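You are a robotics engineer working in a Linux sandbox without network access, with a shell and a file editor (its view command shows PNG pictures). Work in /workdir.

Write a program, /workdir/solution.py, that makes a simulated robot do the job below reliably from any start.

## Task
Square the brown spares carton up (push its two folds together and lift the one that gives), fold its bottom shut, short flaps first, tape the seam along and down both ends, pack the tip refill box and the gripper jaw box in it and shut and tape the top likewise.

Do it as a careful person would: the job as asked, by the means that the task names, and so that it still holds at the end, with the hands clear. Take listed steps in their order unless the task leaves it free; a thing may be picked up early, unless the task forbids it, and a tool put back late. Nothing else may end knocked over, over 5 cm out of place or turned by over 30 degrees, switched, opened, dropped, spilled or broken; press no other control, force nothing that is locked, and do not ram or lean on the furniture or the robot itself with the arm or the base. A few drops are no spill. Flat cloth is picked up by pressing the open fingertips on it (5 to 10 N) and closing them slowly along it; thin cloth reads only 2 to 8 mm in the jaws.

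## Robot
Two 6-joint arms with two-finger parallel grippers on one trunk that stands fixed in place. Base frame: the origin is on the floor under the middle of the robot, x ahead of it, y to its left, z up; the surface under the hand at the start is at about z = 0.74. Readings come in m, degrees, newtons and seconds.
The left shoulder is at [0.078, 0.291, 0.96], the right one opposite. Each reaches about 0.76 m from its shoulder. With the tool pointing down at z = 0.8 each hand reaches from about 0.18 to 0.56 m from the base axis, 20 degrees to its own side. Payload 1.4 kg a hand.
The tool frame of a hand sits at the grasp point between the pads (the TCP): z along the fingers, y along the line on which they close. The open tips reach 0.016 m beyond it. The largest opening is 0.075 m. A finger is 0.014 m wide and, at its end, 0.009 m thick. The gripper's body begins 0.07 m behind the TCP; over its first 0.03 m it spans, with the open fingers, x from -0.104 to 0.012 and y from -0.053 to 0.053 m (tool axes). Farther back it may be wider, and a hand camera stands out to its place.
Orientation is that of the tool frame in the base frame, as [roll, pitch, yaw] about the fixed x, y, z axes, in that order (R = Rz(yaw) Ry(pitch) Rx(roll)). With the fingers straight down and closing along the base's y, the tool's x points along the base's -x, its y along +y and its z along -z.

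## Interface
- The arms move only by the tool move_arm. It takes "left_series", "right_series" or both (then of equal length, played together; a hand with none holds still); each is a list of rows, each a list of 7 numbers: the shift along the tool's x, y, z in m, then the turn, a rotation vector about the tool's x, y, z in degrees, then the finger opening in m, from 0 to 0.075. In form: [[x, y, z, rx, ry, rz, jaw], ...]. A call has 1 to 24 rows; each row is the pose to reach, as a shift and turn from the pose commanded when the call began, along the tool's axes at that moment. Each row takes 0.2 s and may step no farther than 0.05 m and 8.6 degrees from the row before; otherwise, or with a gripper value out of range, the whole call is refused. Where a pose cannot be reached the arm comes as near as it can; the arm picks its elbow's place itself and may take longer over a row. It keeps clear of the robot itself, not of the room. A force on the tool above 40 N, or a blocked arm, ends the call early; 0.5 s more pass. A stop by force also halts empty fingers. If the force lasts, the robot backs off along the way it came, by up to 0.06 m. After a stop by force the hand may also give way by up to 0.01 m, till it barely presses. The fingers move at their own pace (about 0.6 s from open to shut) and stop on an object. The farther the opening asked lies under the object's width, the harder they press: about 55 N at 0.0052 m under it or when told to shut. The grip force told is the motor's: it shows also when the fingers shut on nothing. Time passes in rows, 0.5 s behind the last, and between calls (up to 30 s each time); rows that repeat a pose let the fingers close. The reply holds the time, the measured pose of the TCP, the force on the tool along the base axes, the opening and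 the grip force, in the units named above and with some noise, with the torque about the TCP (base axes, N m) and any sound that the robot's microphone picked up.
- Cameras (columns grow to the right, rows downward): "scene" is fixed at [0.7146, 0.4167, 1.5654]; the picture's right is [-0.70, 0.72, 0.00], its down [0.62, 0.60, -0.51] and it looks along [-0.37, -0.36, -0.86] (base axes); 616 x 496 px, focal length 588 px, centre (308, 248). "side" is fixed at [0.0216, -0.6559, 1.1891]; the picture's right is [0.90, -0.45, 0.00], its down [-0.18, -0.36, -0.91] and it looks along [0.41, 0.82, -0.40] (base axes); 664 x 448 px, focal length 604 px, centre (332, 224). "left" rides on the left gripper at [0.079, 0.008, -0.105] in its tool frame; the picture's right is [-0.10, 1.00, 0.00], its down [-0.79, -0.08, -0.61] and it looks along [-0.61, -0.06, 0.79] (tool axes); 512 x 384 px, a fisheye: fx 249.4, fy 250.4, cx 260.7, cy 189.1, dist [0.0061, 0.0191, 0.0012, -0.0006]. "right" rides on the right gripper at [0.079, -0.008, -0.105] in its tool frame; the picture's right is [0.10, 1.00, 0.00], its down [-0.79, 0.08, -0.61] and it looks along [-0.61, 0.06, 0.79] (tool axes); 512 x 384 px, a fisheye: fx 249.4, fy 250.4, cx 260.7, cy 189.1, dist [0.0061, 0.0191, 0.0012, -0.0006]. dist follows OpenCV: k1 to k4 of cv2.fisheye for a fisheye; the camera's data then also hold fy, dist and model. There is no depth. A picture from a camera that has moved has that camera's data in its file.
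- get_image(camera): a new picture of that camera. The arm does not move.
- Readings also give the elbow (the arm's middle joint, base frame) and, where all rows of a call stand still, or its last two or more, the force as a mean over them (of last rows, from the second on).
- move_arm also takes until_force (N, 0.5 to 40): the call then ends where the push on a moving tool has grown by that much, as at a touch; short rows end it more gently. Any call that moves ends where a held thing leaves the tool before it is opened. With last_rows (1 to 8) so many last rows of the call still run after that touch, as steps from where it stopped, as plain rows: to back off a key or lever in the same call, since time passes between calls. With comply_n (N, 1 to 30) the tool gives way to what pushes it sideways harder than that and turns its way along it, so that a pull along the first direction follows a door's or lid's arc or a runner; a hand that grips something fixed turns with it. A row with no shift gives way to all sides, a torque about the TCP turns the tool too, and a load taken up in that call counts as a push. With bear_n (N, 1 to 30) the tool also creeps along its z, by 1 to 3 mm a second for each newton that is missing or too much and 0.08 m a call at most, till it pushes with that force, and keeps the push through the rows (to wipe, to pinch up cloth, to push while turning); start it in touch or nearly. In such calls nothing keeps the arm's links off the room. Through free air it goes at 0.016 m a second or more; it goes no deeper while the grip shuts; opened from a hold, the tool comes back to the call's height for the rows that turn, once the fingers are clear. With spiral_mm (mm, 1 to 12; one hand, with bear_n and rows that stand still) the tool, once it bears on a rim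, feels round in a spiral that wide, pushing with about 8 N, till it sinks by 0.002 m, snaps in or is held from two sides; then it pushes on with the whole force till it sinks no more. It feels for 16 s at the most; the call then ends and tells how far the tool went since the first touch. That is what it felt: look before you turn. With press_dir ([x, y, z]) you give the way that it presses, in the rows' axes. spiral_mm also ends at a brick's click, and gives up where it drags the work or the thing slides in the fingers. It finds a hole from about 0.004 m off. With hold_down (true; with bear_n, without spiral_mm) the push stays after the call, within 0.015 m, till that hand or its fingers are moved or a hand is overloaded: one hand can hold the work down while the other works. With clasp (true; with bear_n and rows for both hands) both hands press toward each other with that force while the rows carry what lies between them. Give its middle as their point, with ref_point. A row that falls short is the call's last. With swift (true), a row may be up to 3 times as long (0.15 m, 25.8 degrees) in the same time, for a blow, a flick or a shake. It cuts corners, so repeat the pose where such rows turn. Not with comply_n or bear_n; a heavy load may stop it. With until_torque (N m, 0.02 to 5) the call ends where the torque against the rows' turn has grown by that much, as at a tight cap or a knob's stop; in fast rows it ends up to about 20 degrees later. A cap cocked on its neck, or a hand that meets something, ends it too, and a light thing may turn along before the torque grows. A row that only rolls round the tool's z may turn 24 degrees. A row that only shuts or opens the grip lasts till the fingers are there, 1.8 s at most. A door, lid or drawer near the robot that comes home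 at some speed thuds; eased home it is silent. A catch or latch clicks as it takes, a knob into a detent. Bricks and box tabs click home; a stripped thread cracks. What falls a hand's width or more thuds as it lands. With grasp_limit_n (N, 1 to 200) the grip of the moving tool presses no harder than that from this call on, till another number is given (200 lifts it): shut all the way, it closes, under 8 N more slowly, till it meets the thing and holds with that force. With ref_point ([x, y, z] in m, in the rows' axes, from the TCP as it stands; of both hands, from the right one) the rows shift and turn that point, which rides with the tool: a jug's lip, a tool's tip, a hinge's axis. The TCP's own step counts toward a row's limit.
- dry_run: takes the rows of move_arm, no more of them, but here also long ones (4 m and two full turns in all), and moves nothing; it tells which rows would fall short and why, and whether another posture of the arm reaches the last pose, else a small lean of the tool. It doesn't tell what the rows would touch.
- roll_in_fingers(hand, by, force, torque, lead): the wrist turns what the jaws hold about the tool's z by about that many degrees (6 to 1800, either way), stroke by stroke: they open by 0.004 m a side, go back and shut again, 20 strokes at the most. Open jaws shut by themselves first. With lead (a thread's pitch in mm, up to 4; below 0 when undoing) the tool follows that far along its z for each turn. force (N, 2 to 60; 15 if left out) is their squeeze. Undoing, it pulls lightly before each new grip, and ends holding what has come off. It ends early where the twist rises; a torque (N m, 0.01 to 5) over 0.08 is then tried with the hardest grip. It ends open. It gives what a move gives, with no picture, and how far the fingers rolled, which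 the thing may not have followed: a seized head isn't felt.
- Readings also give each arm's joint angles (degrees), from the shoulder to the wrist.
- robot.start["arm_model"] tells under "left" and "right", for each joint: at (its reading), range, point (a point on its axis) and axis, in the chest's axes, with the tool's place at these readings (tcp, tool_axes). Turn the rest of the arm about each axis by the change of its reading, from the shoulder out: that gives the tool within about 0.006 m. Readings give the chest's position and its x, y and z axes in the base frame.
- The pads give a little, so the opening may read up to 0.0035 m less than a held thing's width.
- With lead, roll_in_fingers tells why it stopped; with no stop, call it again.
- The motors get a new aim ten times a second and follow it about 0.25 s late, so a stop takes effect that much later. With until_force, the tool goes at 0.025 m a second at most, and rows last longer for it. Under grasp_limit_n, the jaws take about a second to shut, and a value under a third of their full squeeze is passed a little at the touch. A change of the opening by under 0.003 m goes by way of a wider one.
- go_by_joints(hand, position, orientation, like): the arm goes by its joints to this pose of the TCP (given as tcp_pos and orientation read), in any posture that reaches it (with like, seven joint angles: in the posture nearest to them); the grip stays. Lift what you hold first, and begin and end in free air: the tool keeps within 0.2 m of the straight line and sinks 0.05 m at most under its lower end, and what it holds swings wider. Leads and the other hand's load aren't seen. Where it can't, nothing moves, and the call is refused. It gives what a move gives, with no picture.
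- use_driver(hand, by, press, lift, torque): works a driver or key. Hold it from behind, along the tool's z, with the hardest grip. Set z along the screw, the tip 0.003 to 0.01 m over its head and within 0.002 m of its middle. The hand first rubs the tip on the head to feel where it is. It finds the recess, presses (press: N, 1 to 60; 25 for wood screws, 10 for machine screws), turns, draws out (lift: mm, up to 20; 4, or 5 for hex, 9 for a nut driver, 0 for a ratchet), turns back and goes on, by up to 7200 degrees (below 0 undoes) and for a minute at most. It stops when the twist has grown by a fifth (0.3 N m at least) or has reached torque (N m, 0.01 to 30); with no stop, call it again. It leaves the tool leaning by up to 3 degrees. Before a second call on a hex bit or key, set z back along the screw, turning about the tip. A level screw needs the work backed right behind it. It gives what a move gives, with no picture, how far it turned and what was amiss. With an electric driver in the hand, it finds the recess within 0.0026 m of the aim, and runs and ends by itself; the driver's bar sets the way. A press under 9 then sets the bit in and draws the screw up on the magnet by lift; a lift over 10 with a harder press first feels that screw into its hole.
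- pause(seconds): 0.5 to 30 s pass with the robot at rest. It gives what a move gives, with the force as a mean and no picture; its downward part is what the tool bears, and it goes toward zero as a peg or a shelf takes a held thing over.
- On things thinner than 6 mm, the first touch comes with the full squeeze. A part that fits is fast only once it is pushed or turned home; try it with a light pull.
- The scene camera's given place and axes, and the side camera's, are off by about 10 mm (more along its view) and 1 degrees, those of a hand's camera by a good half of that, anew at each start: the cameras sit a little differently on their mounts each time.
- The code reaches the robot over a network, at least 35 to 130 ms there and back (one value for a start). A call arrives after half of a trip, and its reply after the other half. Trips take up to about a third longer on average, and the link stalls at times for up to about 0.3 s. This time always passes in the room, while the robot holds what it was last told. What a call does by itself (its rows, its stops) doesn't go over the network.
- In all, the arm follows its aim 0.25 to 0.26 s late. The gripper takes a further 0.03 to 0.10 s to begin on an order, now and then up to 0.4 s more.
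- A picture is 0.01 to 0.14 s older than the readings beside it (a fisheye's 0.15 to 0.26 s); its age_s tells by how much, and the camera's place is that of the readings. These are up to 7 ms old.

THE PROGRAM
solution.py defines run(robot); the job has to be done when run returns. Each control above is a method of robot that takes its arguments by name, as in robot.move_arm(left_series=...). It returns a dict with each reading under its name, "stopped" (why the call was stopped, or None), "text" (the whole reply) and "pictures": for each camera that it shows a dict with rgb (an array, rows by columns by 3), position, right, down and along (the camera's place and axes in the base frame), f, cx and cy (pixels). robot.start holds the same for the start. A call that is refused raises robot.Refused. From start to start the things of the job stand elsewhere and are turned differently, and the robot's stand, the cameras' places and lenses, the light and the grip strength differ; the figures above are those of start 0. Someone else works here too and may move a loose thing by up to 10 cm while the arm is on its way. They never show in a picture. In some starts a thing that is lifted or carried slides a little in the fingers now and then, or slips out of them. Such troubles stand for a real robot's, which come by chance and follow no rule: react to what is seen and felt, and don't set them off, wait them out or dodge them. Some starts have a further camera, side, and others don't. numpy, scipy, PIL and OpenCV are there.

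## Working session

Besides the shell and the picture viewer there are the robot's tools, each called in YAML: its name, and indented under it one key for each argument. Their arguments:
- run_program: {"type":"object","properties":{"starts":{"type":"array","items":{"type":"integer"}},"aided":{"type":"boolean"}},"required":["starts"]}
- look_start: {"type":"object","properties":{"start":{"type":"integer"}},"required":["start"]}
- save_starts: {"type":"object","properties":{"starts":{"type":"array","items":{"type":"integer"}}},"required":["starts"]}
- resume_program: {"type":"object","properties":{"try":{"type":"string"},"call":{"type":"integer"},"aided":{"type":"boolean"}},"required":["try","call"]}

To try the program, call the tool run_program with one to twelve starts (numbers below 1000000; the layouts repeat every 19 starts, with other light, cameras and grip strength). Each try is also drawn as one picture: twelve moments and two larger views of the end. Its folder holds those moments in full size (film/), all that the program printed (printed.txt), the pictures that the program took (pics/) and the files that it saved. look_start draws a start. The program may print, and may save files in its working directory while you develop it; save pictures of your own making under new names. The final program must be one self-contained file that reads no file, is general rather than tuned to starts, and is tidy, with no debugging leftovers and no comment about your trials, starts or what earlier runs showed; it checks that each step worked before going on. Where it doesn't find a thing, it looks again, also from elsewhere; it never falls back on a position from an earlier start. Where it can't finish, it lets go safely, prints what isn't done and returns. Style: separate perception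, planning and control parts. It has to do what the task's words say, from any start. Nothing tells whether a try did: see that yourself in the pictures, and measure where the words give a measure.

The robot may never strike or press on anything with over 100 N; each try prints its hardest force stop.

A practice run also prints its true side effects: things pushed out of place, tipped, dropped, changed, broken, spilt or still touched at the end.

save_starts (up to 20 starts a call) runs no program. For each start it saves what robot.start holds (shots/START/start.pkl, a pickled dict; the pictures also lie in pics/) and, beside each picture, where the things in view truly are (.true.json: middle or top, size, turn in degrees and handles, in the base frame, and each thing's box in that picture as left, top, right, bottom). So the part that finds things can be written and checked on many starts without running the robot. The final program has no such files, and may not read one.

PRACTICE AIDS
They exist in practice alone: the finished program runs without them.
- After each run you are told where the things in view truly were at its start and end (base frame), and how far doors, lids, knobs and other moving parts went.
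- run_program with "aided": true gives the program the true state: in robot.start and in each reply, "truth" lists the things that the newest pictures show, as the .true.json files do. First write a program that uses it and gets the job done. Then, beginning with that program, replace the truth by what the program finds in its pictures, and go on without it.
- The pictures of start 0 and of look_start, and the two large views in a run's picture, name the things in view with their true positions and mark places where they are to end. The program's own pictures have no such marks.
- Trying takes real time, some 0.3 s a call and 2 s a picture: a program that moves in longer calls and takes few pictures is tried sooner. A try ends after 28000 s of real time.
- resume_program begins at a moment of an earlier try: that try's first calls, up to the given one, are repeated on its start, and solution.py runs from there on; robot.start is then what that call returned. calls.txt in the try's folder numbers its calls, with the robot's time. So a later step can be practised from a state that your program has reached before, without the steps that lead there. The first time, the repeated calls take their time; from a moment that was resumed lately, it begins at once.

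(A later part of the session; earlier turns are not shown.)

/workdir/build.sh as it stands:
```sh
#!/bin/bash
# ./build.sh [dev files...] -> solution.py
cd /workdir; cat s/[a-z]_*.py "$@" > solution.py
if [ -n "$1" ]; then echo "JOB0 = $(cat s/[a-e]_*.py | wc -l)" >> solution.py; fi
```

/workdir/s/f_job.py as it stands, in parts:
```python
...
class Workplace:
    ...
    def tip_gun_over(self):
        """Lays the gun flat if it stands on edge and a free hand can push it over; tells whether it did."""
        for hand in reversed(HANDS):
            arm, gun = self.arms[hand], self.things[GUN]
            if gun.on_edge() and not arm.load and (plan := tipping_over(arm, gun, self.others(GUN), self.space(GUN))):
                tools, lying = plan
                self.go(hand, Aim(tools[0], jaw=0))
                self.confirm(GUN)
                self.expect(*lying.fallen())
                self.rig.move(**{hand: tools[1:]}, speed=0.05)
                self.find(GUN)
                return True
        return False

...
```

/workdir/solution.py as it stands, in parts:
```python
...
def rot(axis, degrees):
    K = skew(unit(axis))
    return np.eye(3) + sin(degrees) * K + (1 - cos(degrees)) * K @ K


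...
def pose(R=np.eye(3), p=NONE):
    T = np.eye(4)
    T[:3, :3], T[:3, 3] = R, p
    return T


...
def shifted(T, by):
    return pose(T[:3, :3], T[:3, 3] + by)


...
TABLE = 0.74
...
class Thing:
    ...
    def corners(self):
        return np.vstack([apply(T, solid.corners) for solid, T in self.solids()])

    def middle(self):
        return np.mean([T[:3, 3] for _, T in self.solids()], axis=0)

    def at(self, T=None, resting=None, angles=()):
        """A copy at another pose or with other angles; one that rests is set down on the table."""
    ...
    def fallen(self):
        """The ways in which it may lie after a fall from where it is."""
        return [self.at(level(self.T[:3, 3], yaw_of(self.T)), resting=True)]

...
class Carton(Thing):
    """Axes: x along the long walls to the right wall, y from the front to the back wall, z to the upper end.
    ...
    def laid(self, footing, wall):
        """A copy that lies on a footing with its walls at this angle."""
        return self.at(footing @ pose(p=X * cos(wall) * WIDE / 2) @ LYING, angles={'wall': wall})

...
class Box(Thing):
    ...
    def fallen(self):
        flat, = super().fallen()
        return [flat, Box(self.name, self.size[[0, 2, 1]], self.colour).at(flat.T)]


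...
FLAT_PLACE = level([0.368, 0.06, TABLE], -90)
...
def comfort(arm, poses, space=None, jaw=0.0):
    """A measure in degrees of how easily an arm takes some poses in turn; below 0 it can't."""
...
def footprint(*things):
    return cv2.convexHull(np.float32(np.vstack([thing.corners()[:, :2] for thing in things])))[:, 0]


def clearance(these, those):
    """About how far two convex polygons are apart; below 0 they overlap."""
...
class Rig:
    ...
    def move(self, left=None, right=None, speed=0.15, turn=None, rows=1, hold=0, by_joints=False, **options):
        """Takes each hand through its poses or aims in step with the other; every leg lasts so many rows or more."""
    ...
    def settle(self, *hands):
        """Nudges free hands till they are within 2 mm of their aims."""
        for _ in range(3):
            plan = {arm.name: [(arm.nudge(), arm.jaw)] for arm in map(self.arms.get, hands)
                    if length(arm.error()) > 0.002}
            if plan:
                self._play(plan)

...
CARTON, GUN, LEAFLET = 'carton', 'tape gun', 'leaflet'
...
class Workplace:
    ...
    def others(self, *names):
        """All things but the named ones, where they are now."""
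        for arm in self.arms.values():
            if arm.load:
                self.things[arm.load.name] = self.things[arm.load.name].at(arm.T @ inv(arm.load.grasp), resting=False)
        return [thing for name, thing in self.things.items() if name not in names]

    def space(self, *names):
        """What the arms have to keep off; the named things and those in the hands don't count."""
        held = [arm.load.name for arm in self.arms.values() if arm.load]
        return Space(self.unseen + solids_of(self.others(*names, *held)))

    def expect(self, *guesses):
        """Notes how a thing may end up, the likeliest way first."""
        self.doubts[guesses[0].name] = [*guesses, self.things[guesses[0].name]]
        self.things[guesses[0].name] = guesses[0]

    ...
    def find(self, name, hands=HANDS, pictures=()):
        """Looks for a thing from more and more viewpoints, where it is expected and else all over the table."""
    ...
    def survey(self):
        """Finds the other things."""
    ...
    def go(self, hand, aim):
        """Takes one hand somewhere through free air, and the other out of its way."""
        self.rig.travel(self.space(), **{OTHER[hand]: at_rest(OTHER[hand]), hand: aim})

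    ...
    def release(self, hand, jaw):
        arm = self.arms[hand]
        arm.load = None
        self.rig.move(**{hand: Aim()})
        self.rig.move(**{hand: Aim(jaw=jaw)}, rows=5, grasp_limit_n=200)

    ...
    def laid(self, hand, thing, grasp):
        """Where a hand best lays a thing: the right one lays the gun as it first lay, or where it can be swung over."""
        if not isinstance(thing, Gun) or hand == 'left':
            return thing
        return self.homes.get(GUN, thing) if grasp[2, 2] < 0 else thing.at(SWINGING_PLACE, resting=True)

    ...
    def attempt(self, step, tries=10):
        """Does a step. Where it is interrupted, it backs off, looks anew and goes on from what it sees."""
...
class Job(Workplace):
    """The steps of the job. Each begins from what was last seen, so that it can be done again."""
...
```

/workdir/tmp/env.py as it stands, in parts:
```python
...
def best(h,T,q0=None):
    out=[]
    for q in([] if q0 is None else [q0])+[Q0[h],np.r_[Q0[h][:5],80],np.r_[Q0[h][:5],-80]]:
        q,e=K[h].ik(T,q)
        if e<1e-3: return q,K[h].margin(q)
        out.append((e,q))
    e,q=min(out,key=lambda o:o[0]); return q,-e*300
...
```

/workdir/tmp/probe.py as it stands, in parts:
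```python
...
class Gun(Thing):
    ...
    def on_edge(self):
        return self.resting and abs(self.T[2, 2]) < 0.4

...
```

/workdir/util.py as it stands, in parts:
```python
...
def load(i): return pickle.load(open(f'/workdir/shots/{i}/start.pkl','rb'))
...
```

View /workdir/runs/096_start99/film.png

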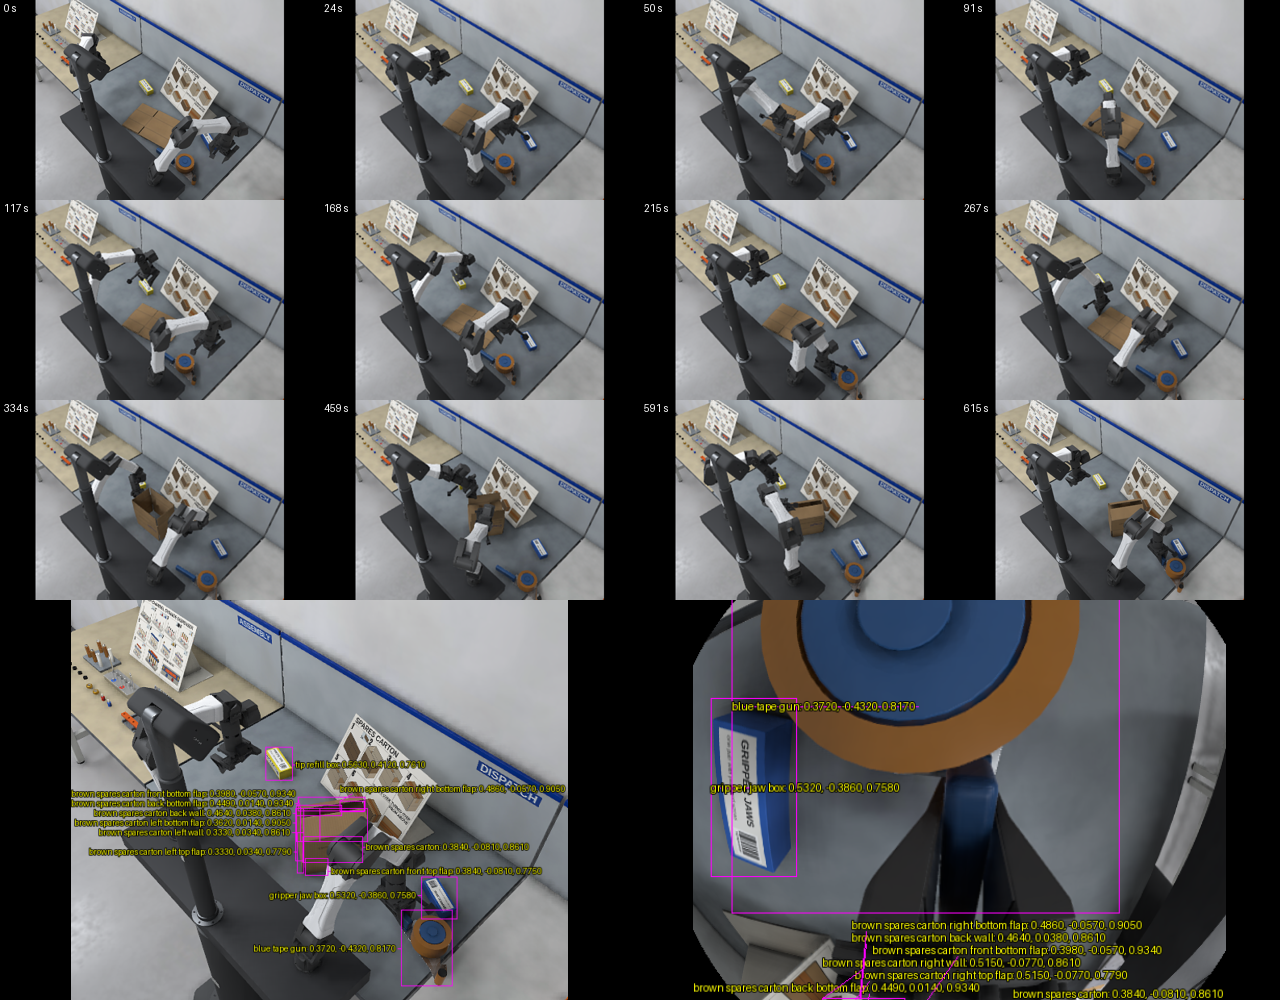

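```bash
cd /workdir && cat runs/095_start99/printed.txt; sed -n '330,400p' runs/095_start99/calls.txt | cut -c1-150; ls runs/096_start99 runs/096_start99/pics; tail -25 runs/096_start99/calls.txt | cut -c1-150; cat t/e99.py
```

```text
A step was interrupted: stopped in row 10 (right hand): the held thing left the tool; the commanded pose is now the measured one.
Gave up: there is no room for the tape gun. Not done: fold its bottom shut and tape it; turn the carton over; pack the tip refill box; push it to one side; pack the gripper jaw box; fold the top shut and tape it; take the hands away.
330 537.8 s pause
331 538.6 s move_arm
332 539.7 s go_by_joints
333 540.5 s go_by_joints
334 541.4 s move_arm
335 543.8 s move_arm
336 543.9 s get_image
337 544.2 s get_image
338 544.4 s get_image
339 544.5 s get_image
340 557.8 s move_arm
341 561.2 s move_arm
342 561.3 s get_image
343 561.6 s get_image
344 561.8 s get_image
345 593.4 s pause
346 594.2 s move_arm
347 596.5 s move_arm
348 599.8 s move_arm
runs/096_start99:
calls.txt
film
film.png
pics
printed.txt
solution.py

runs/096_start99/pics:
391_scene.json
391_scene.png
392_left.json
392_left.png
393_right.json
393_right.png
399_scene.json
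399_scene.png
400_left.json
400_left.png
401_right.json
401_right.png
403_scene.json
403_scene.png
404_left.json
404_left.png
405_right.json
405_right.png
342 559.3 s get_image
343 559.5 s get_image
344 559.8 s get_image
345 591.4 s pause
346 591.5 s get_image
347 591.6 s get_image
348 591.7 s get_image
349 592.8 s pause
350 593.8 s go_by_joints
351 594.6 s go_by_joints
352 596.8 s move_arm
353 600.0 s move_arm
354 600.1 s get_image
355 600.4 s get_image
356 600.5 s get_image
357 606.2 s move_arm
358 606.3 s get_image
359 606.5 s get_image
360 606.6 s get_image
361 608.4 s move_arm
362 609.2 s move_arm
363 610.0 s move_arm
364 611.0 s move_arm
365 613.6 s move_arm
366 614.9 s move_arm
exec(open('/workdir/t/env.py').read())
class R: start=S0
job=Job(R()); job.unseen=[]
TT=true_things(truth(4)); print(TT.keys())
c=Carton().at(level([0.4245,-0.0215,0],-31),angles={'wall':90}).folded(front=51,back=51,left=95,right=95)
job.things={CARTON:c,JAWS:Box(JAWS,(0.125,0.05,0.036),'blue').at(level([0.533,-0.386,0],67)),REFILLS:Box(REFILLS,(0.135,0.052,0.042),'yellow').at(level([0.562,0.41,0],-106)),LEAFLET:TT.get('leaflet',leaflet().at(level([0.72,0.05,0],-90)))}
job.homes[GUN]=Gun().at(level([0.28,-0.279,0],0)@pose(p=[-0.031,-0.147,0]))
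def edge(x,y,yaw,up=1,pitch=0): return Gun().at(level([x,y,0],yaw)@pose(rot(Y,-90*up))@pose(rot(Z,pitch))@pose(p=[-0.031,-0.147,0]))
g=job.things[GUN]=edge(0.326,-0.38,-26); print(mm(apply(g.T,[0.031,0.147,0])),g.T[:3,:3])
t=time.time(); e,th,gr=job.moving_grasp('right',GUN); print('old way: ease',e,'place',placing_comfort(job.arms['right'],job.laid('right',th,gr),gr,job.space(GUN)))
try: print(job.free_place('right',job.laid('right',th,gr),gr,[]).T[:3,3])
except Failed as x: print('Failed',x)
print(time.time()-t)
for a in [(0.326,-0.38,-26),(0.326,-0.38,-26,-1,25),(0.326,-0.38,-26,-1,-22),(0.3,-0.45,0),(0.3,-0.45,180),(0.4,-0.5,80),(0.4,-0.25,90),(0.45,-0.55,-60),(0.35,-0.3,40,-1,25)]:
    g=job.things[GUN]=edge(*a); t=time.time()
    p=tipping_over(job.arms['right'],g,job.others(GUN),job.space(GUN))
    print(a,g.on_edge(),p and (mm(p[0][1][:3,3]),p[0][1][:3,0],p[0][1][:3,2],mm(p[1].middle()),round(p[1].T[2,2],2),[mm(f.middle()) for f in p[1].fallen()]),f'{time.time()-t:.1f}s')
```

```bash
cd /workdir && sed -n 1,148p s/f_job.py; grep -n "def take_gun" -A22 s/*.py; grep -n "^def run" -B45 -A10 s/[f-z]_*.py | cut -d- -f3- | tail -75; sed -n 307,343p s/b_models.py; grep -n "def moving_grasps" -A22 s/d_planning.py
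```

```text
# ======================================================================================================
# The job
# ======================================================================================================

CARTON, GUN, LEAFLET = 'carton', 'tape gun', 'leaflet'
REFILLS, JAWS = 'tip refill box', 'gripper jaw box'
WHOLE_TABLE = ((0.18, 0.9), (-0.7, 0.7))
# Where a thing is searched for, and how far it may be turned; others may lie anywhere and anyhow.
HAUNTS = {CARTON: (WHOLE_TABLE, 60), LEAFLET: (((0.58, 0.85), (-0.3, 0.3)), 30)}


class Failed(Exception):
    """The job can't be finished."""


def near(T, place, shift=0.025, turn=7):
    return length((T - place)[:2, 3]) < shift and abs(wrapped(yaw_of(T) - yaw_of(place))) < turn


class Workplace:
    """Keeps track of the things on the table by looking, and picks and places them."""

    def __init__(self, robot):
        self.rig = Rig(robot)
        self.arms = self.rig.arms
        self.cameras = Cameras(robot, self.arms)
        self.things, self.doubts, self.alarms, self.homes, self.unseen = {}, {}, {}, {}, UNSEEN

    # -------------------------------------------------------------------------------------- knowing

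    def others(self, *names):
        """All things but the named ones, where they are now."""
        for arm in self.arms.values():
            if arm.load:
                self.things[arm.load.name] = self.things[arm.load.name].at(arm.T @ inv(arm.load.grasp), resting=False)
        return [thing for name, thing in self.things.items() if name not in names]

    def space(self, *names):
        """What the arms have to keep off; the named things and those in the hands don't count."""
        held = [arm.load.name for arm in self.arms.values() if arm.load]
        return Space(self.unseen + solids_of(self.others(*names, *held)))

    def expect(self, *guesses):
        """Notes how a thing may end up, the likeliest way first."""
        self.doubts[guesses[0].name] = [*guesses, self.things[guesses[0].name]]
        self.things[guesses[0].name] = guesses[0]

    def view(self, spots, choice=0, bearings=None):
        """Pictures from the scene camera and from the hands, each at a viewpoint for its spot."""
        space, aims = self.space(), {hand: at_rest(hand).T for hand in HANDS}
        scene_camera = self.cameras.mounts['scene'][:3, 3]
        for hand, spot in spots.items():
            other = self.arms[OTHER[hand]]
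            other_arm = other.spheres(other.kinematics.solve(aims[other.name], RELAXED)[0], whole=True)
            views = viewpoints(self.arms[hand], np.asarray(spot), space, other_arm, scene_camera, bearings)
            if views:
                aims[hand] = views[choice % len(views)]
        self.rig.travel(space, **aims)
        return [self.cameras.take(name) for name in ('scene', *spots)]

    def find(self, name, hands=HANDS, pictures=()):
        """Looks for a thing from more and more viewpoints, where it is expected and else all over the table."""
        guesses, pictures = self.doubts.get(name, [self.things[name]]), list(pictures)
        thing, verdict = guesses[0], 'hidden'
        for choice in range(4):
            if choice or not pictures:
                wide = Y * 0.12 * max(choice - 1, 0) * (verdict != 'glimpsed')
                pictures += self.view({hand: thing.middle() + SIDE[hand] * wide for hand in hands}, choice)
            thing, verdict = locate(pictures, guesses, self.others(name), *HAUNTS.get(name, [WHOLE_TABLE]))
            if verdict == 'seen':
                self.doubts.pop(name, None)
                self.things[name] = thing
                return thing
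        raise Failed(f'the {name} is nowhere to be seen')

    def confirm(self, name, leeway=0.012):
        """Makes sure, from where the cameras stand, that a thing hasn't moved.

        If it seems gone from a place where it seemed gone before and then was found, they merely see it badly.
        """
        thing, alarm = self.things[name], self.alarms.pop(name, None)
        seen, verdict = locate([self.cameras.take(camera) for camera in ('scene', *HANDS)], [thing], self.others(name))
        self.things[name] = seen
        if verdict == 'lost' and not (alarm is not None and near(thing.T, alarm, leeway)):
            self.alarms[name] = thing.T
        if name in self.alarms or not near(seen.T, thing.T, leeway):
            self.expect(seen)
            raise Interrupted(f'the {name} has moved')
        return seen

    def calibrate(self):
        """Finds the carton, and learns from it how the arms and the cameras differ from what they read."""
        self.things.setdefault(CARTON, Carton().laid(FLAT_PLACE, 2))
        self.find(CARTON, pictures=[self.cameras.take(name) for name in ('scene', *HANDS)])
        carton, space, sightings = self.find(CARTON), self.space(), []
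        scene_camera = self.cameras.mounts['scene'][:3, 3]
        self.rig.travel(space, *(out_of_sight(arm, scene_camera, carton, space) for arm in self.arms.values()))
        scene = sight(self.cameras.take('scene'), carton, 'scene')
        for hand, arm in self.arms.items():
            self.rig.travel(space, **{OTHER[hand]: at_rest(OTHER[hand])})
            pictures = []
            for T in calibration_poses(arm, self.arms[OTHER[hand]], carton.T[:3, 3], space):
                self.rig.travel(space, **{hand: Aim(T, jaw=JAW_OPEN)})
                pictures.append(self.cameras.take(hand))
                sightings.append(sight(pictures[-1], carton, hand, arm.q))
                scene = scene or sight(self.cameras.take('scene'), carton, 'scene')
            sightings.append(self.cameras.sight_fingers(hand, pictures))
        if apart(self.find(CARTON).T, carton.T)[0] > 0.008:
            raise Interrupted('the carton has moved')
        sightings = [seen for seen in [*sightings, scene] if seen]
        sighted = [seen.camera for seen in sightings]
        if min(map(sighted.count, HANDS)) < 6:
            raise Interrupted('the hands saw too little of the carton')
        offsets, mounts, self.things[CARTON] = calibrate(
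            {hand: arm.kinematics for hand, arm in self.arms.items()}, self.cameras.mounts, sightings, carton)
        self.cameras.adopt(mounts, sighted)
        for hand, arm in self.arms.items():
            arm.set_offsets(offsets[hand])

    def survey(self):
        """Finds the other things."""
        pictures = []
        for x, y in ((0.4, 0.42), (0.6, 0.18)):
            pictures += self.view({hand: (x, y * SIDE[hand], TABLE) for hand in HANDS})
        for thing, x, y in ((leaflet(), 0.7, 0), (Gun(), 0.35, -0.4),
                            (Box(REFILLS, (0.135, 0.052, 0.042), 'yellow'), 0.5, 0.3),
                            (Box(JAWS, (0.125, 0.05, 0.036), 'blue'), 0.5, -0.3)):
            self.things[thing.name] = thing.at(shifted(thing.T, [x, y, 0]))
            try:
                self.find(thing.name, pictures=pictures)
            except Failed:
                del self.things[thing.name]
                if thing.name != LEAFLET:
                    raise
        self.unseen = []

    # -------------------------------------------------------------------------------------- handling

    def hand_for(self, name):
        holders = [hand for hand, arm in self.arms.items() if arm.load and arm.load.name == name]
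        return holders[0] if holders else 'left' if name != GUN and self.things[name].T[1, 3] > 0 else 'right'

    def go(self, hand, aim):
        """Takes one hand somewhere through free air, and the other out of its way."""
        self.rig.travel(self.space(), **{OTHER[hand]: at_rest(OTHER[hand]), hand: aim})

s/f_job.py:619:    def take_gun(self):
s/f_job.py-620-        """Takes the gun as taping needs it held; where it lies badly for that, it is first laid anew."""
s/f_job.py-621-        arm = self.arms['right']
s/f_job.py-622-
s/f_job.py-623-        def ease(gun):
s/f_job.py-624-            if not gun.lies_flat():
s/f_job.py-625-                return -np.inf
s/f_job.py-626-            if gun.T[2, 2] < 0:
s/f_job.py-627-                return swing_comfort(arm, gun, self.space(GUN))
s/f_job.py-628-            return grasp_comfort(arm, gun, gun_grasp(), self.space(GUN))
s/f_job.py-629-
s/f_job.py-630-        self.put_back('left')
s/f_job.py-631-        for _ in range(8):
s/f_job.py-632-            gun = self.things[GUN]
s/f_job.py-633-            if arm.load and apart(arm.load.grasp, gun_grasp())[1] < 10:
s/f_job.py-634-                return
s/f_job.py-635-            if arm.load:
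s/f_job.py-636-                self.put_back('right')
s/f_job.py-637-            elif ease(gun) < 2:
s/f_job.py-638-                self.shift(GUN, [], lambda place: ease(place) > 8)
s/f_job.py-639-            elif gun.T[2, 2] < 0:
s/f_job.py-640-                self.swing_gun_over()
s/f_job.py-641-            else:



















15), (0.042, -19)):



8), tips(across, 0.055, tilt)], speed=0.08)

3), tips(-0.007, 0.016, 0)], speed=0.03)






------------------------------------------------------------------------------------- giving up












872:def run(robot):










class Gun(Thing):
    """Axes: the origin in the roller, x to the side where the tape trails, y to the handle, z along the roller."""

    def __init__(self):
        frame = Solid([(-0.02, -0.095), (-0.005, -0.095), (0.03, 0), (0.025, 0.095), (-0.03, 0.095)], 0.001, None)
        super().__init__('tape gun', [
            (disc(0.054, 0.0495, 'tape'), pose(p=[0.044, 0.113, 0])),
            (disc(0.037, 0.002, 'blue'), pose(p=[0.044, 0.113, 0.026])),
            (block(0.131, 0.0195, 0.0285, 'blue'), pose(axes(Z, HANDLE_WAY), HANDLE)),
            (block(0.044, 0.06, 0.058), pose(p=[0.008, 0.016, 0])),
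            (block(0.03, 0.03, 0.048), pose(p=[0.02, 0.06, 0])),
            (frame, pose(p=[0.02, 0.09, -0.028]))],
            grip=Grip(0.022, 200, 4.3, np.array([0.035, 0.125, 0]), GUN_SPHERES))

    def lies_flat(self):
        """Whether it lies on the table on either face; on the wrong one it slopes a little."""
        return self.resting and abs(self.T[2, 2]) > 0.99

    def on_edge(self):
        return self.resting and abs(self.T[2, 2]) < 0.4

    @property
    def plainness(self):
        return 0.6 if self.lies_flat() else 0.7

    def bulk(self):
        roll, *_, (_, frame) = self.solids()
        return [roll, (block(0.07, 0.224, 0.002), frame)]

    def turned_over(self):
        """A copy that lies on its other face, with the handle where it was."""
        return self.at(self.T @ pose(rot(HANDLE_WAY, 180), HANDLE) @ pose(p=-HANDLE), resting=True)

    def fallen(self):
        flat, = super().fallen()
        return [flat, flat.turned_over()]

273:def moving_grasps(thing):
274-    """The grasps with which a thing can be set elsewhere."""
275-    if isinstance(thing, Gun):
276-        ways = product((12, 30, 50, -5, -25, -45), (0, 180), (0, 0.03, 0.06), (0, 22, -22, 36, -36), (0, 180))
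277-        choices = [(0.1 * abs(tilt - 12) + turn / 60 + 150 * along + roll ** 2 / 73, thing,
278-                    gun_grasp(tilt, turn, along, roll + face)) for tilt, turn, along, roll, face in ways]
279-        return [choice for choice in choices if (thing.T @ choice[2])[2, 2] < -0.2]
280-    ways = product((thing, turned_round(thing)), (-20, 0, 20, 40), (0, 0.03), (0, 15, -15))
281-    return [(0.05 * abs(pitch) + 100 * along + 0.4 * abs(roll), box, box_grasp(thing, pitch, along, roll))
282-            for box, pitch, along, roll in ways]
283-
284-
285-def footprint(*things):
286-    return cv2.convexHull(np.float32(np.vstack([thing.corners()[:, :2] for thing in things])))[:, 0]
287-
288-
289-def clearance(these, those):
290-    """About how far two convex polygons are apart; below 0 they overlap."""
291-    gaps = []
292-    for a, b in ((these, those), (those, these)):
293-        sides = unit(np.roll(a, -1, axis=0) - a)
294-        normals = np.c_[sides[:, 1], -sides[:, 0]]
295-        gaps.append(((b @ normals.T).min(axis=0) - (a @ normals.T).max(axis=0)).max())
```

```bash
cd /workdir && cat > tmp/x2.py <<'EOF'


def run(robot):
    np.set_printoptions(precision=2, suppress=True)
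    job = Job(robot)
    job.things[CARTON] = Carton().laid(FLAT_PLACE, 2)
    job.find(CARTON); job.survey()
    job.attempt(job.take_gun, 3)
    arm = job.arms['right']; grasp = arm.load.grasp; space = job.space(GUN); best = None
    for x, y, yaw in product((0.3, 0.36, 0.42), (-0.36, -0.42, -0.48), range(0, 360, 30)):
        T = pose(rot(Z, yaw), [x, y, TABLE + 0.044]) @ pose(rot(Y, -88)) @ pose(rot(Z, -8)) @ pose(p=[0, -0.125, 0])
        g = job.things[GUN].at(T)
        if min(clearance(footprint(g), footprint(o)) for o in job.others(GUN)) < 0.02 or g.corners()[:, 0].min() < 0.17: continue
        tool = T @ grasp
        c = comfort(arm, [shifted(tool, 0.06 * Z), tool, shifted(tool, -0.06 * tool[:3, 2])], space)
        if best is None or c > best[0]: best = c, g, tool, (x, y, yaw)
    c, g, tool, w = best; print('plan', c, w, tool[:3, 3], flush=True)
    job.go('right', shifted(tool, 0.08 * Z))
    job.rig.move(right=shifted(tool, 0.01 * Z), speed=0.05); job.rig.settle('right')
    job.rig.move(right=tool, speed=0.03)
    job.expect(*g.fallen())
    job.release('right', 0.07)
    job.rig.move(right=[shifted(tool, -0.06 * tool[:3, 2]), shifted(tool, -0.06 * tool[:3, 2] + 0.1 * Z)], speed=0.06)
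    global locate
    old = locate
    def locate(*a):
        t, v = old(*a); print('look', t.name, v, t.middle(), 'x', t.T[:3, 0], 'z', t.T[:3, 2], t.resting, flush=True); return t, v
    job.find(GUN)
    print('on edge', job.things[GUN].on_edge(), flush=True)
    job.attempt(job.take_gun, 3)
    print('held:', job.arms['right'].load and job.arms['right'].width)
EOF
cat s/[a-z]_*.py tmp/x2.py > solution.py; python3 -c "import solution"
```

```text
(no output)
```

run_program:
  starts: [0,4,9,12]
  aided: true

```text
start 0: the program crashed; ended at 100 s after 74 calls; force stops 0; side effects: none; picture: runs/097_start0/film.png
truly, at the start (base frame, m): brown spares carton middle [0.37, 0.056, 0.742], turned -118.0 degrees; tip refill box middle [0.371, 0.332, 0.761], turned 128.0 degrees; brown spares carton inside top [0.331, 0.076, 0.814], turned -118.0 degrees; gripper jaw box middle [0.51, -0.242, 0.758], turned 130.0 degrees; brown spares carton back wall middle [0.305, -0.068, 0.75], turned to 178.0 degrees (shut 90.0, open 0.0); brown spares carton right wall middle [0.289, -0.099, 0.744], turned to 2.0 degrees (shut 90.0, open 0.0); brown spares carton back top flap middle [0.382, -0.108, 0.75], turned to 0.0 degrees (shut 90.0, open 0.0); brown spares carton right top flap middle [0.362, -0.137, 0.744], turned to -0.0 degrees (shut 90.0, open 0.0); brown spares carton back bottom flap middle [0.229, -0.028, 0.75], turned to 0.0 degrees (shut 90.0, open 0.0); brown spares carton left bottom flap middle [0.314, 0.125, 0.748], turned to 0.0 degrees (shut 90.0, open 0.0); brown spares carton front top flap middle [0.447, 0.016, 0.742], turned to 0.0 degrees (shut 90.0, open 0.0); brown spares carton front bottom flap middle [0.294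, 0.096, 0.742], turned to 0.0 degrees (shut 90.0, open 0.0); brown spares carton left wall middle [0.387, 0.087, 0.748], turned to 2.0 degrees (shut 90.0, open 0.0); brown spares carton left top flap middle [0.46, 0.049, 0.748], turned to 0.0 degrees (shut 90.0, open 0.0); blue tape gun middle [0.33, -0.329, 0.769], turned -82.0 degrees; leaflet middle [0.697, 0.065, 0.873], turned -77.0 degrees
truly, at the end (base frame, m): brown spares carton middle [0.371, 0.056, 0.742], turned -118.0 degrees; tip refill box middle [0.371, 0.332, 0.761], turned 128.0 degrees; brown spares carton inside top [0.331, 0.077, 0.813], turned -118.0 degrees; gripper jaw box middle [0.511, -0.242, 0.758], turned 130.0 degrees; blue tape gun middle [0.425, -0.46, 0.769], turned -137.0 degrees; brown spares carton right top flap middle [0.362, -0.137, 0.744], turned to -0.0 degrees (shut 90.0, open 0.0); brown spares carton back top flap middle [0.382, -0.108, 0.751], turned to 0.0 degrees (shut 90.0, open 0.0); brown spares carton right wall middle [0.289, -0.099, 0.744], turned to 2.0 degrees (shut 90.0, open 0.0); brown spares carton left bottom flap middle [0.314, 0.125, 0.748], turned to 0.0 degrees (shut 90.0, open 0.0); brown spares carton back wall middle [0.305, -0.068, 0.751], turned to 178.0 degrees (shut 90.0, open 0.0); brown spares carton front bottom flap middle [0.294, 0.096, 0.742], turned to -0.0 degrees (shut 90.0, open 0.0); brown spares carton left wall middle [0.387, 0.087, 0.748], turned to 2.0 degrees (shut 90.0, open 0.0); brown spares carton front top flap middle [0.447, 0.016, 0.742], turned to 0.0 degrees (shut 90.0, open 0.0); brown spares carton left top flap middle [0.46, 0.049, 0.748], turned to 0.0 degrees (shut 90.0, open 0.0); brown spares carton back bottom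 flap middle [0.229, -0.028, 0.751], turned to 0.0 degrees (shut 90.0, open 0.0)
truly, parts that move: brown spares carton back wall turns from 90 (shut) to 0 (open) degrees: 178 at the start, 178 to 178 on the way, 178 at the end; brown spares carton right wall turns from 90 (shut) to 0 (open) degrees: 2 at the start, 2 to 2 on the way, 2 at the end; brown spares carton back top flap turns from 90 (shut) to 0 (open) degrees: 0 at the start, 0 to 0 on the way, 0 at the end; brown spares carton right top flap turns from 90 (shut) to 0 (open) degrees: -0 at the start, -0 to -0 on the way, -0 at the end; brown spares carton back bottom flap turns from 90 (shut) to 0 (open) degrees: 0 at the start, 0 to 0 on the way, 0 at the end; brown spares carton left bottom flap turns from 90 (shut) to 0 (open) degrees: 0 at the start, 0 to 0 on the way, 0 at the end; brown spares carton front top flap turns from 90 (shut) to 0 (open) degrees: 0 at the start, 0 to 0 on the way, 0 at the end; brown spares carton front bottom flap turns from 90 (shut) to 0 (open) degrees: 0 at the start, 0 to 0 on the way, -0 at the end
A step was interrupted: stopped in row 3 (right hand): the held thing left the tool; the commanded pose is now the measured one.
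A step was interrupted: the tape gun has moved.
plan -7.065064817570112 (0.36, -0.42, 300) [ 0.42 -0.39  0.8 ]
Traceback (most recent call last):
  File "solution.py", line 2727, in run
    job.rig.move(right=[shifted(tool, -0.06 * tool[:3, 2]), shifted(tool, -0.06 * tool[:3, 2] + 0.1 * Z)], speed=0.06)
    ~~~~~~~~~~~~^^^^^^^^^^^^^^^^^^^^^^^^^^^^^^^^^^^^^^^^^^^^^^^^^^^^^^^^^^^^^^^^^^^^^^^^^^^^^^^^^^^^^^^^^^^^^^^^^^^^^^
  File "solution.py", line 1714, in move
    self._play({hand: steps + steps[-1:] * hold for hand, steps in plan.items()}, **options)
    ~~~~~~~~~~^^^^^^^^^^^^^^^^^^^^^^^^^^^^^^^^^^^^^^^^^^^^^^^^^^^^^^^^^^^^^^^^^^^^^^^^^^^^^^
  File "solution.py", line 1760, in _play
    return self._ended_early(list(plan), reply['stopped'])
           ~~~~~~~~~~~~~~~~~^^^^^^^^^^^^^^^^^^^^^^^^^^^^^^
  File "solution.py", line 1775, in _ended_early
    raise Interrupted(stop or 'a pose was out of reach')
<run_path>.Interrupted: a pose was out of reach

start 4: the program crashed; ended at 63 s after 32 calls; force stops 0; side effects: spares gun is still touched; picture: runs/097_start4/film.png
truly, at the start (base frame, m): brown spares carton middle [0.352, 0.111, 0.742], turned -77.0 degrees; tip refill box middle [0.56, 0.33, 0.761], turned -103.0 degrees; brown spares carton inside top [0.308, 0.101, 0.813], turned -77.0 degrees; gripper jaw box middle [0.529, -0.304, 0.758], turned 68.0 degrees; blue tape gun middle [0.28, -0.279, 0.769], turned -82.0 degrees; brown spares carton right bottom flap middle [0.311, -0.078, 0.744], turned to -0.0 degrees (shut 90.0, open 0.0)
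truly, at the end (base frame, m): brown spares carton middle [0.352, 0.111, 0.742], turned -77.0 degrees; tip refill box middle [0.56, 0.33, 0.761], turned -103.0 degrees; brown spares carton inside top [0.308, 0.101, 0.813], turned -77.0 degrees; gripper jaw box middle [0.529, -0.304, 0.758], turned 68.0 degrees; blue tape gun middle [0.363, -0.413, 0.857], turned -27.0 degrees; brown spares carton left wall middle [0.344, 0.145, 0.748], turned to 2.0 degrees (shut 90.0, open 0.0); brown spares carton left bottom flap middle [0.263, 0.126, 0.748], turned to 0.0 degrees (shut 90.0, open 0.0); brown spares carton left top flap middle [0.424, 0.164, 0.748], turned to 0.0 degrees (shut 90.0, open 0.0); brown spares carton right bottom flap middle [0.311, -0.078, 0.744], turned to -0.0 degrees (shut 90.0, open 0.0); brown spares carton front bottom flap middle [0.268, 0.091, 0.742], turned to 0.0 degrees (shut 90.0, open 0.0); brown spares carton front top flap middle [0.436, 0.13, 0.742], turned to 0.0 degrees (shut 90.0, open 0.0); brown spares carton right wall middle [0.392, -0.06, 0.744], turned to 2.0 degrees (shut 90.0, open 0.0); brown spares carton back bottom flap middle [0.3, -0.045, 0.751], turned to 0.0 degrees (shut 90.0, open 0.0); brown spares carton back wall middle [0.384, -0.025, 0.751], turned to 178.0 degrees (shut 90.0, open 0.0); brown spares carton right top flap middle [0.472, -0.041, 0.744], turned to -0.0 degrees (shut 90.0, open 0.0); brown spares carton back top flap middle [0.468, -0.006, 0.751], turned to 0.0 degrees (shut 90.0, open 0.0)
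truly, parts that move: brown spares carton right bottom flap turns from 90 (shut) to 0 (open) degrees: -0 at the start, -0 to -0 on the way, -0 at the end; brown spares carton left wall turns from 90 (shut) to 0 (open) degrees: 2 at the start, 2 to 2 on the way, 2 at the end; brown spares carton left bottom flap turns from 90 (shut) to 0 (open) degrees: 0 at the start, 0 to 0 on the way, 0 at the end; brown spares carton left top flap turns from 90 (shut) to 0 (open) degrees: 0 at the start, 0 to 0 on the way, 0 at the end; brown spares carton front bottom flap turns from 90 (shut) to 0 (open) degrees: 0 at the start, 0 to 0 on the way, 0 at the end; brown spares carton front top flap turns from 90 (shut) to 0 (open) degrees: 0 at the start, 0 to 0 on the way, 0 at the end; brown spares carton back wall turns from 90 (shut) to 0 (open) degrees: 178 at the start, 178 to 178 on the way, 178 at the end; brown spares carton back bottom flap turns from 90 (shut) to 0 (open) degrees: 0 at the start, 0 to 0 on the way, 0 at the end
plan -10.624324724412451 (0.36, -0.42, 60) [ 0.31 -0.38  0.8 ]
Traceback (most recent call last):
  File "solution.py", line 2723, in run
    job.rig.move(right=shifted(tool, 0.01 * Z), speed=0.05); job.rig.settle('right')
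    ~~~~~~~~~~~~^^^^^^^^^^^^^^^^^^^^^^^^^^^^^^^^^^^^^^^^^^^
  File "solution.py", line 1714, in move
    self._play({hand: steps + steps[-1:] * hold for hand, steps in plan.items()}, **options)
    ~~~~~~~~~~^^^^^^^^^^^^^^^^^^^^^^^^^^^^^^^^^^^^^^^^^^^^^^^^^^^^^^^^^^^^^^^^^^^^^^^^^^^^^^
  File "solution.py", line 1760, in _play
    return self._ended_early(list(plan), reply['stopped'])
           ~~~~~~~~~~~~~~~~~^^^^^^^^^^^^^^^^^^^^^^^^^^^^^^
  File "solution.py", line 1775, in _ended_early
    raise Interrupted(stop or 'a pose was out of reach')
<run_path>.Interrupted: a pose was out of reach

start 9: the program crashed; ended at 64 s after 51 calls; force stops 1, the hardest at 40 N; side effects: spares gun was pushed out of place; spares gun is still touched; picture: runs/097_start9/film.png
truly, at the start (base frame, m): brown spares carton middle [0.377, 0.124, 0.742], turned -63.0 degrees; tip refill box middle [0.427, 0.354, 0.761], turned -7.0 degrees; brown spares carton inside top [0.337, 0.103, 0.813], turned -63.0 degrees; gripper jaw box middle [0.452, -0.199, 0.758], turned 6.0 degrees; brown spares carton back bottom flap middle [0.364, -0.04, 0.751], turned to 0.0 degrees (shut 90.0, open 0.0); brown spares carton right bottom flap middle [0.384, -0.07, 0.744], turned to -0.0 degrees (shut 90.0, open 0.0); brown spares carton front bottom flap middle [0.3, 0.084, 0.742], turned to 0.0 degrees (shut 90.0, open 0.0); brown spares carton left bottom flap middle [0.287, 0.117, 0.748], turned to 0.0 degrees (shut 90.0, open 0.0); brown spares carton back wall middle [0.441, -0.001, 0.751], turned to 178.0 degrees (shut 90.0, open 0.0); brown spares carton right wall middle [0.457, -0.032, 0.744], turned to 2.0 degrees (shut 90.0, open 0.0); brown spares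 carton left wall middle [0.36, 0.155, 0.748], turned to 2.0 degrees (shut 90.0, open 0.0); brown spares carton back top flap middle [0.518, 0.039, 0.751], turned to 0.0 degrees (shut 90.0, open 0.0); brown spares carton right top flap middle [0.53, 0.006, 0.744], turned to -0.0 degrees (shut 90.0, open 0.0); blue tape gun middle [0.28, -0.329, 0.769], turned -82.0 degrees; brown spares carton front top flap middle [0.453, 0.163, 0.742], turned to 0.0 degrees (shut 90.0, open 0.0); brown spares carton left top flap middle [0.434, 0.193, 0.748], turned to 0.0 degrees (shut 90.0, open 0.0)
truly, at the end (base frame, m): brown spares carton middle [0.377, 0.124, 0.742], turned -63.0 degrees; tip refill box middle [0.427, 0.354, 0.761], turned -7.0 degrees; brown spares carton inside top [0.337, 0.103, 0.813], turned -63.0 degrees; gripper jaw box middle [0.452, -0.199, 0.758], turned 6.0 degrees; blue tape gun middle [0.336, -0.369, 0.769], turned -84.0 degrees; brown spares carton right bottom flap middle [0.384, -0.07, 0.744], turned to -0.0 degrees (shut 90.0, open 0.0); brown spares carton left wall middle [0.36, 0.155, 0.748], turned to 2.0 degrees (shut 90.0, open 0.0); brown spares carton back bottom flap middle [0.364, -0.04, 0.751], turned to 0.0 degrees (shut 90.0, open 0.0); brown spares carton left top flap middle [0.434, 0.193, 0.748], turned to 0.0 degrees (shut 90.0, open 0.0); brown spares carton left bottom flap middle [0.287, 0.117, 0.748], turned to 0.0 degrees (shut 90.0, open 0.0); brown spares carton front top flap middle [0.453, 0.163, 0.742], turned to 0.0 degrees (shut 90.0, open 0.0); brown spares carton front bottom flap middle [0.3, 0.084, 0.742], turned to 0.0 degrees (shut 90.0, open 0.0); brown spares carton right wall middle [0.457, -0.032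, 0.744], turned to 2.0 degrees (shut 90.0, open 0.0); brown spares carton back wall middle [0.441, -0.001, 0.751], turned to 178.0 degrees (shut 90.0, open 0.0); brown spares carton right top flap middle [0.53, 0.006, 0.744], turned to -0.0 degrees (shut 90.0, open 0.0); brown spares carton back top flap middle [0.518, 0.039, 0.751], turned to 0.0 degrees (shut 90.0, open 0.0)
truly, parts that move: brown spares carton back bottom flap turns from 90 (shut) to 0 (open) degrees: 0 at the start, 0 to 0 on the way, 0 at the end; brown spares carton right bottom flap turns from 90 (shut) to 0 (open) degrees: -0 at the start, -0 to -0 on the way, -0 at the end; brown spares carton front bottom flap turns from 90 (shut) to 0 (open) degrees: 0 at the start, 0 to 0 on the way, 0 at the end; brown spares carton left bottom flap turns from 90 (shut) to 0 (open) degrees: 0 at the start, 0 to 0 on the way, 0 at the end; brown spares carton back wall turns from 90 (shut) to 0 (open) degrees: 178 at the start, 178 to 178 on the way, 178 at the end; brown spares carton right wall turns from 90 (shut) to 0 (open) degrees: 2 at the start, 2 to 2 on the way, 2 at the end; brown spares carton left wall turns from 90 (shut) to 0 (open) degrees: 2 at the start, 2 to 2 on the way, 2 at the end; brown spares carton back top flap turns from 90 (shut) to 0 (open) degrees: 0 at the start, 0 to 0 on the way, 0 at the end
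A step was interrupted: the fingers met the tape gun.
A step was interrupted: stopped in row 5 (right hand): the force on the tool passed its limit at 40 N (the readings are from after the stop); the commanded pose is now the measured one.
A step was interrupted: the fingers met the tape gun.
Traceback (most recent call last):
  File "solution.py", line 2712, in run
    job.attempt(job.take_gun, 3)
    ~~~~~~~~~~~^^^^^^^^^^^^^^^^^
  File "solution.py", line 2126, in attempt
    raise Failed(reason)
<run_path>.Failed: the fingers met the tape gun

start 12: the program crashed; ended at 63 s after 35 calls; force stops 0; side effects: none; picture: runs/097_start12/film.png
truly, at the start (base frame, m): brown spares carton middle [0.374, 0.122, 0.742], turned -86.0 degrees; tip refill box middle [0.488, 0.367, 0.761], turned -111.0 degrees; brown spares carton inside top [0.33, 0.119, 0.813], turned -86.0 degrees; gripper jaw box middle [0.467, -0.25, 0.758], turned 139.0 degrees; blue tape gun middle [0.28, -0.329, 0.769], turned -82.0 degrees; brown spares carton left bottom flap middle [0.29, 0.151, 0.748], turned to 0.0 degrees (shut 90.0, open 0.0); brown spares carton right bottom flap middle [0.306, -0.059, 0.744], turned to -0.0 degrees (shut 90.0, open 0.0); brown spares carton right wall middle [0.388, -0.052, 0.744], turned to 2.0 degrees (shut 90.0, open 0.0)
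truly, at the end (base frame, m): brown spares carton middle [0.374, 0.122, 0.742], turned -86.0 degrees; tip refill box middle [0.488, 0.367, 0.761], turned -111.0 degrees; brown spares carton inside top [0.33, 0.119, 0.813], turned -86.0 degrees; gripper jaw box middle [0.446, -0.195, 0.758], turned 142.0 degrees; blue tape gun middle [0.417, -0.559, 0.769], turned -104.0 degrees; brown spares carton left bottom flap middle [0.29, 0.151, 0.748], turned to 0.0 degrees (shut 90.0, open 0.0); brown spares carton left wall middle [0.372, 0.157, 0.748], turned to 2.0 degrees (shut 90.0, open 0.0); brown spares carton front bottom flap middle [0.288, 0.116, 0.742], turned to 0.0 degrees (shut 90.0, open 0.0); brown spares carton left top flap middle [0.454, 0.164, 0.748], turned to 0.0 degrees (shut 90.0, open 0.0); brown spares carton front top flap middle [0.461, 0.129, 0.742], turned to 0.0 degrees (shut 90.0, open 0.0); brown spares carton back bottom flap middle [0.299, -0.024, 0.751], turned to 0.0 degrees (shut 90.0, open 0.0); brown spares carton back wall middle [0.385, -0.017, 0.751], turned to 178.0 degrees (shut 90.0, open 0.0); brown spares carton back top flap middle [0.471, -0.011, 0.751], turned to 0.0 degrees (shut 90.0, open 0.0)
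truly, parts that move: brown spares carton left bottom flap turns from 90 (shut) to 0 (open) degrees: 0 at the start, 0 to 0 on the way, 0 at the end; brown spares carton right bottom flap turns from 90 (shut) to 0 (open) degrees: -0 at the start, -0 to -0 on the way, -0 at the end; brown spares carton right wall turns from 90 (shut) to 0 (open) degrees: 2 at the start, 2 to 2 on the way, 2 at the end; brown spares carton left wall turns from 90 (shut) to 0 (open) degrees: 2 at the start, 2 to 2 on the way, 2 at the end; brown spares carton front bottom flap turns from 90 (shut) to 0 (open) degrees: 0 at the start, 0 to 0 on the way, 0 at the end; brown spares carton left top flap turns from 90 (shut) to 0 (open) degrees: 0 at the start, 0 to 0 on the way, 0 at the end; brown spares carton front top flap turns from 90 (shut) to 0 (open) degrees: 0 at the start, 0 to 0 on the way, 0 at the end; brown spares carton back bottom flap turns from 90 (shut) to 0 (open) degrees: 0 at the start, 0 to 0 on the way, 0 at the end
plan -3.2695805891343395 (0.42, -0.48, 300) [ 0.48 -0.45  0.8 ]
Traceback (most recent call last):
  File "solution.py", line 2732, in run
    job.find(GUN)
    ~~~~~~~~^^^^^
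  File "solution.py", line 1892, in find
    pictures += self.view({hand: thing.middle() + SIDE[hand] * wide for hand in hands}, choice)
                ~~~~~~~~~^^^^^^^^^^^^^^^^^^^^^^^^^^^^^^^^^^^^^^^^^^^^^^^^^^^^^^^^^^^^^^^^^^^^^^
  File "solution.py", line 1882, in view
    self.rig.travel(space, **aims)
    ~~~~~~~~~~~~~~~^^^^^^^^^^^^^^^
  File "solution.py", line 1815, in travel
    self.move(**{hand: routes[hand][1]}, speed=0.15 if self.arms[hand].load else 0.2, by_joints=True,
    ~~~~~~~~~^^^^^^^^^^^^^^^^^^^^^^^^^^^^^^^^^^^^^^^^^^^^^^^^^^^^^^^^^^^^^^^^^^^^^^^^^^^^^^^^^^^^^^^^
  File "solution.py", line 1714, in move
    self._play({hand: steps + steps[-1:] * hold for hand, steps in plan.items()}, **options)
    ~~~~~~~~~~^^^^^^^^^^^^^^^^^^^^^^^^^^^^^^^^^^^^^^^^^^^^^^^^^^^^^^^^^^^^^^^^^^^^^^^^^^^^^^
  File "solution.py", line 1760, in _play
    return self._ended_early(list(plan), reply['stopped'])
           ~~~~~~~~~~~~~~~~~^^^^^^^^^^^^^^^^^^^^^^^^^^^^^^
  File "solution.py", line 1775, in _ended_early
    raise Interrupted(stop or 'a pose was out of reach')
<run_path>.Interrupted: stopped in row 12 (right hand): the held thing left the tool; the commanded pose is now the measured one
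```

```bash
cd /workdir && cp final20.py solution.py && md5sum solution.py
```

```text
6a4c0c76d0ff3eca15ff045cac15f75d  solution.py
```

```bash
cd /workdir && sed -i 's/self.expect(\*lying.fallen())/self.expect(lying, lying.turned_over())/' s/f_job.py && ./build.sh && python3 -c "import solution" && awk 'length>120' solution.py | wc -l && diff solution.py final20.py | grep -c '^[<>]' && cp solution.py final21.py && md5sum solution.py && mkdir -p s_bak21 && cp s/* s_bak21/ 2>/dev/null; tail -8 solution.py; for d in runs/095_*; do echo $d $(tail -1 $d/calls.txt); done
```

```text
0
38
af797433ec0c49abde0b093e081b6eb7  solution.py
    for number, (_, step) in enumerate(steps):
        try:
            job.attempt(step)
        except Failed as reason:
            job.let_go()
            print(f'Gave up: {reason}. Not done: {"; ".join(text for text, _ in steps[number:])}.')
            return
    print('The carton is packed, shut and taped.')
runs/095_start100 693 1226.8 s move_arm
runs/095_start101 663 1139.3 s move_arm
runs/095_start102 681 1148.9 s move_arm
runs/095_start103 761 1338.8 s move_arm
runs/095_start104 705 1196.3 s move_arm
runs/095_start105 729 1237.9 s move_arm
runs/095_start106 734 1221.5 s move_arm
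runs/095_start107 666 1144.0 s move_arm
runs/095_start108 763 1288.1 s move_arm
runs/095_start97 725 1224.6 s move_arm
runs/095_start99 348 599.8 s move_arm
```

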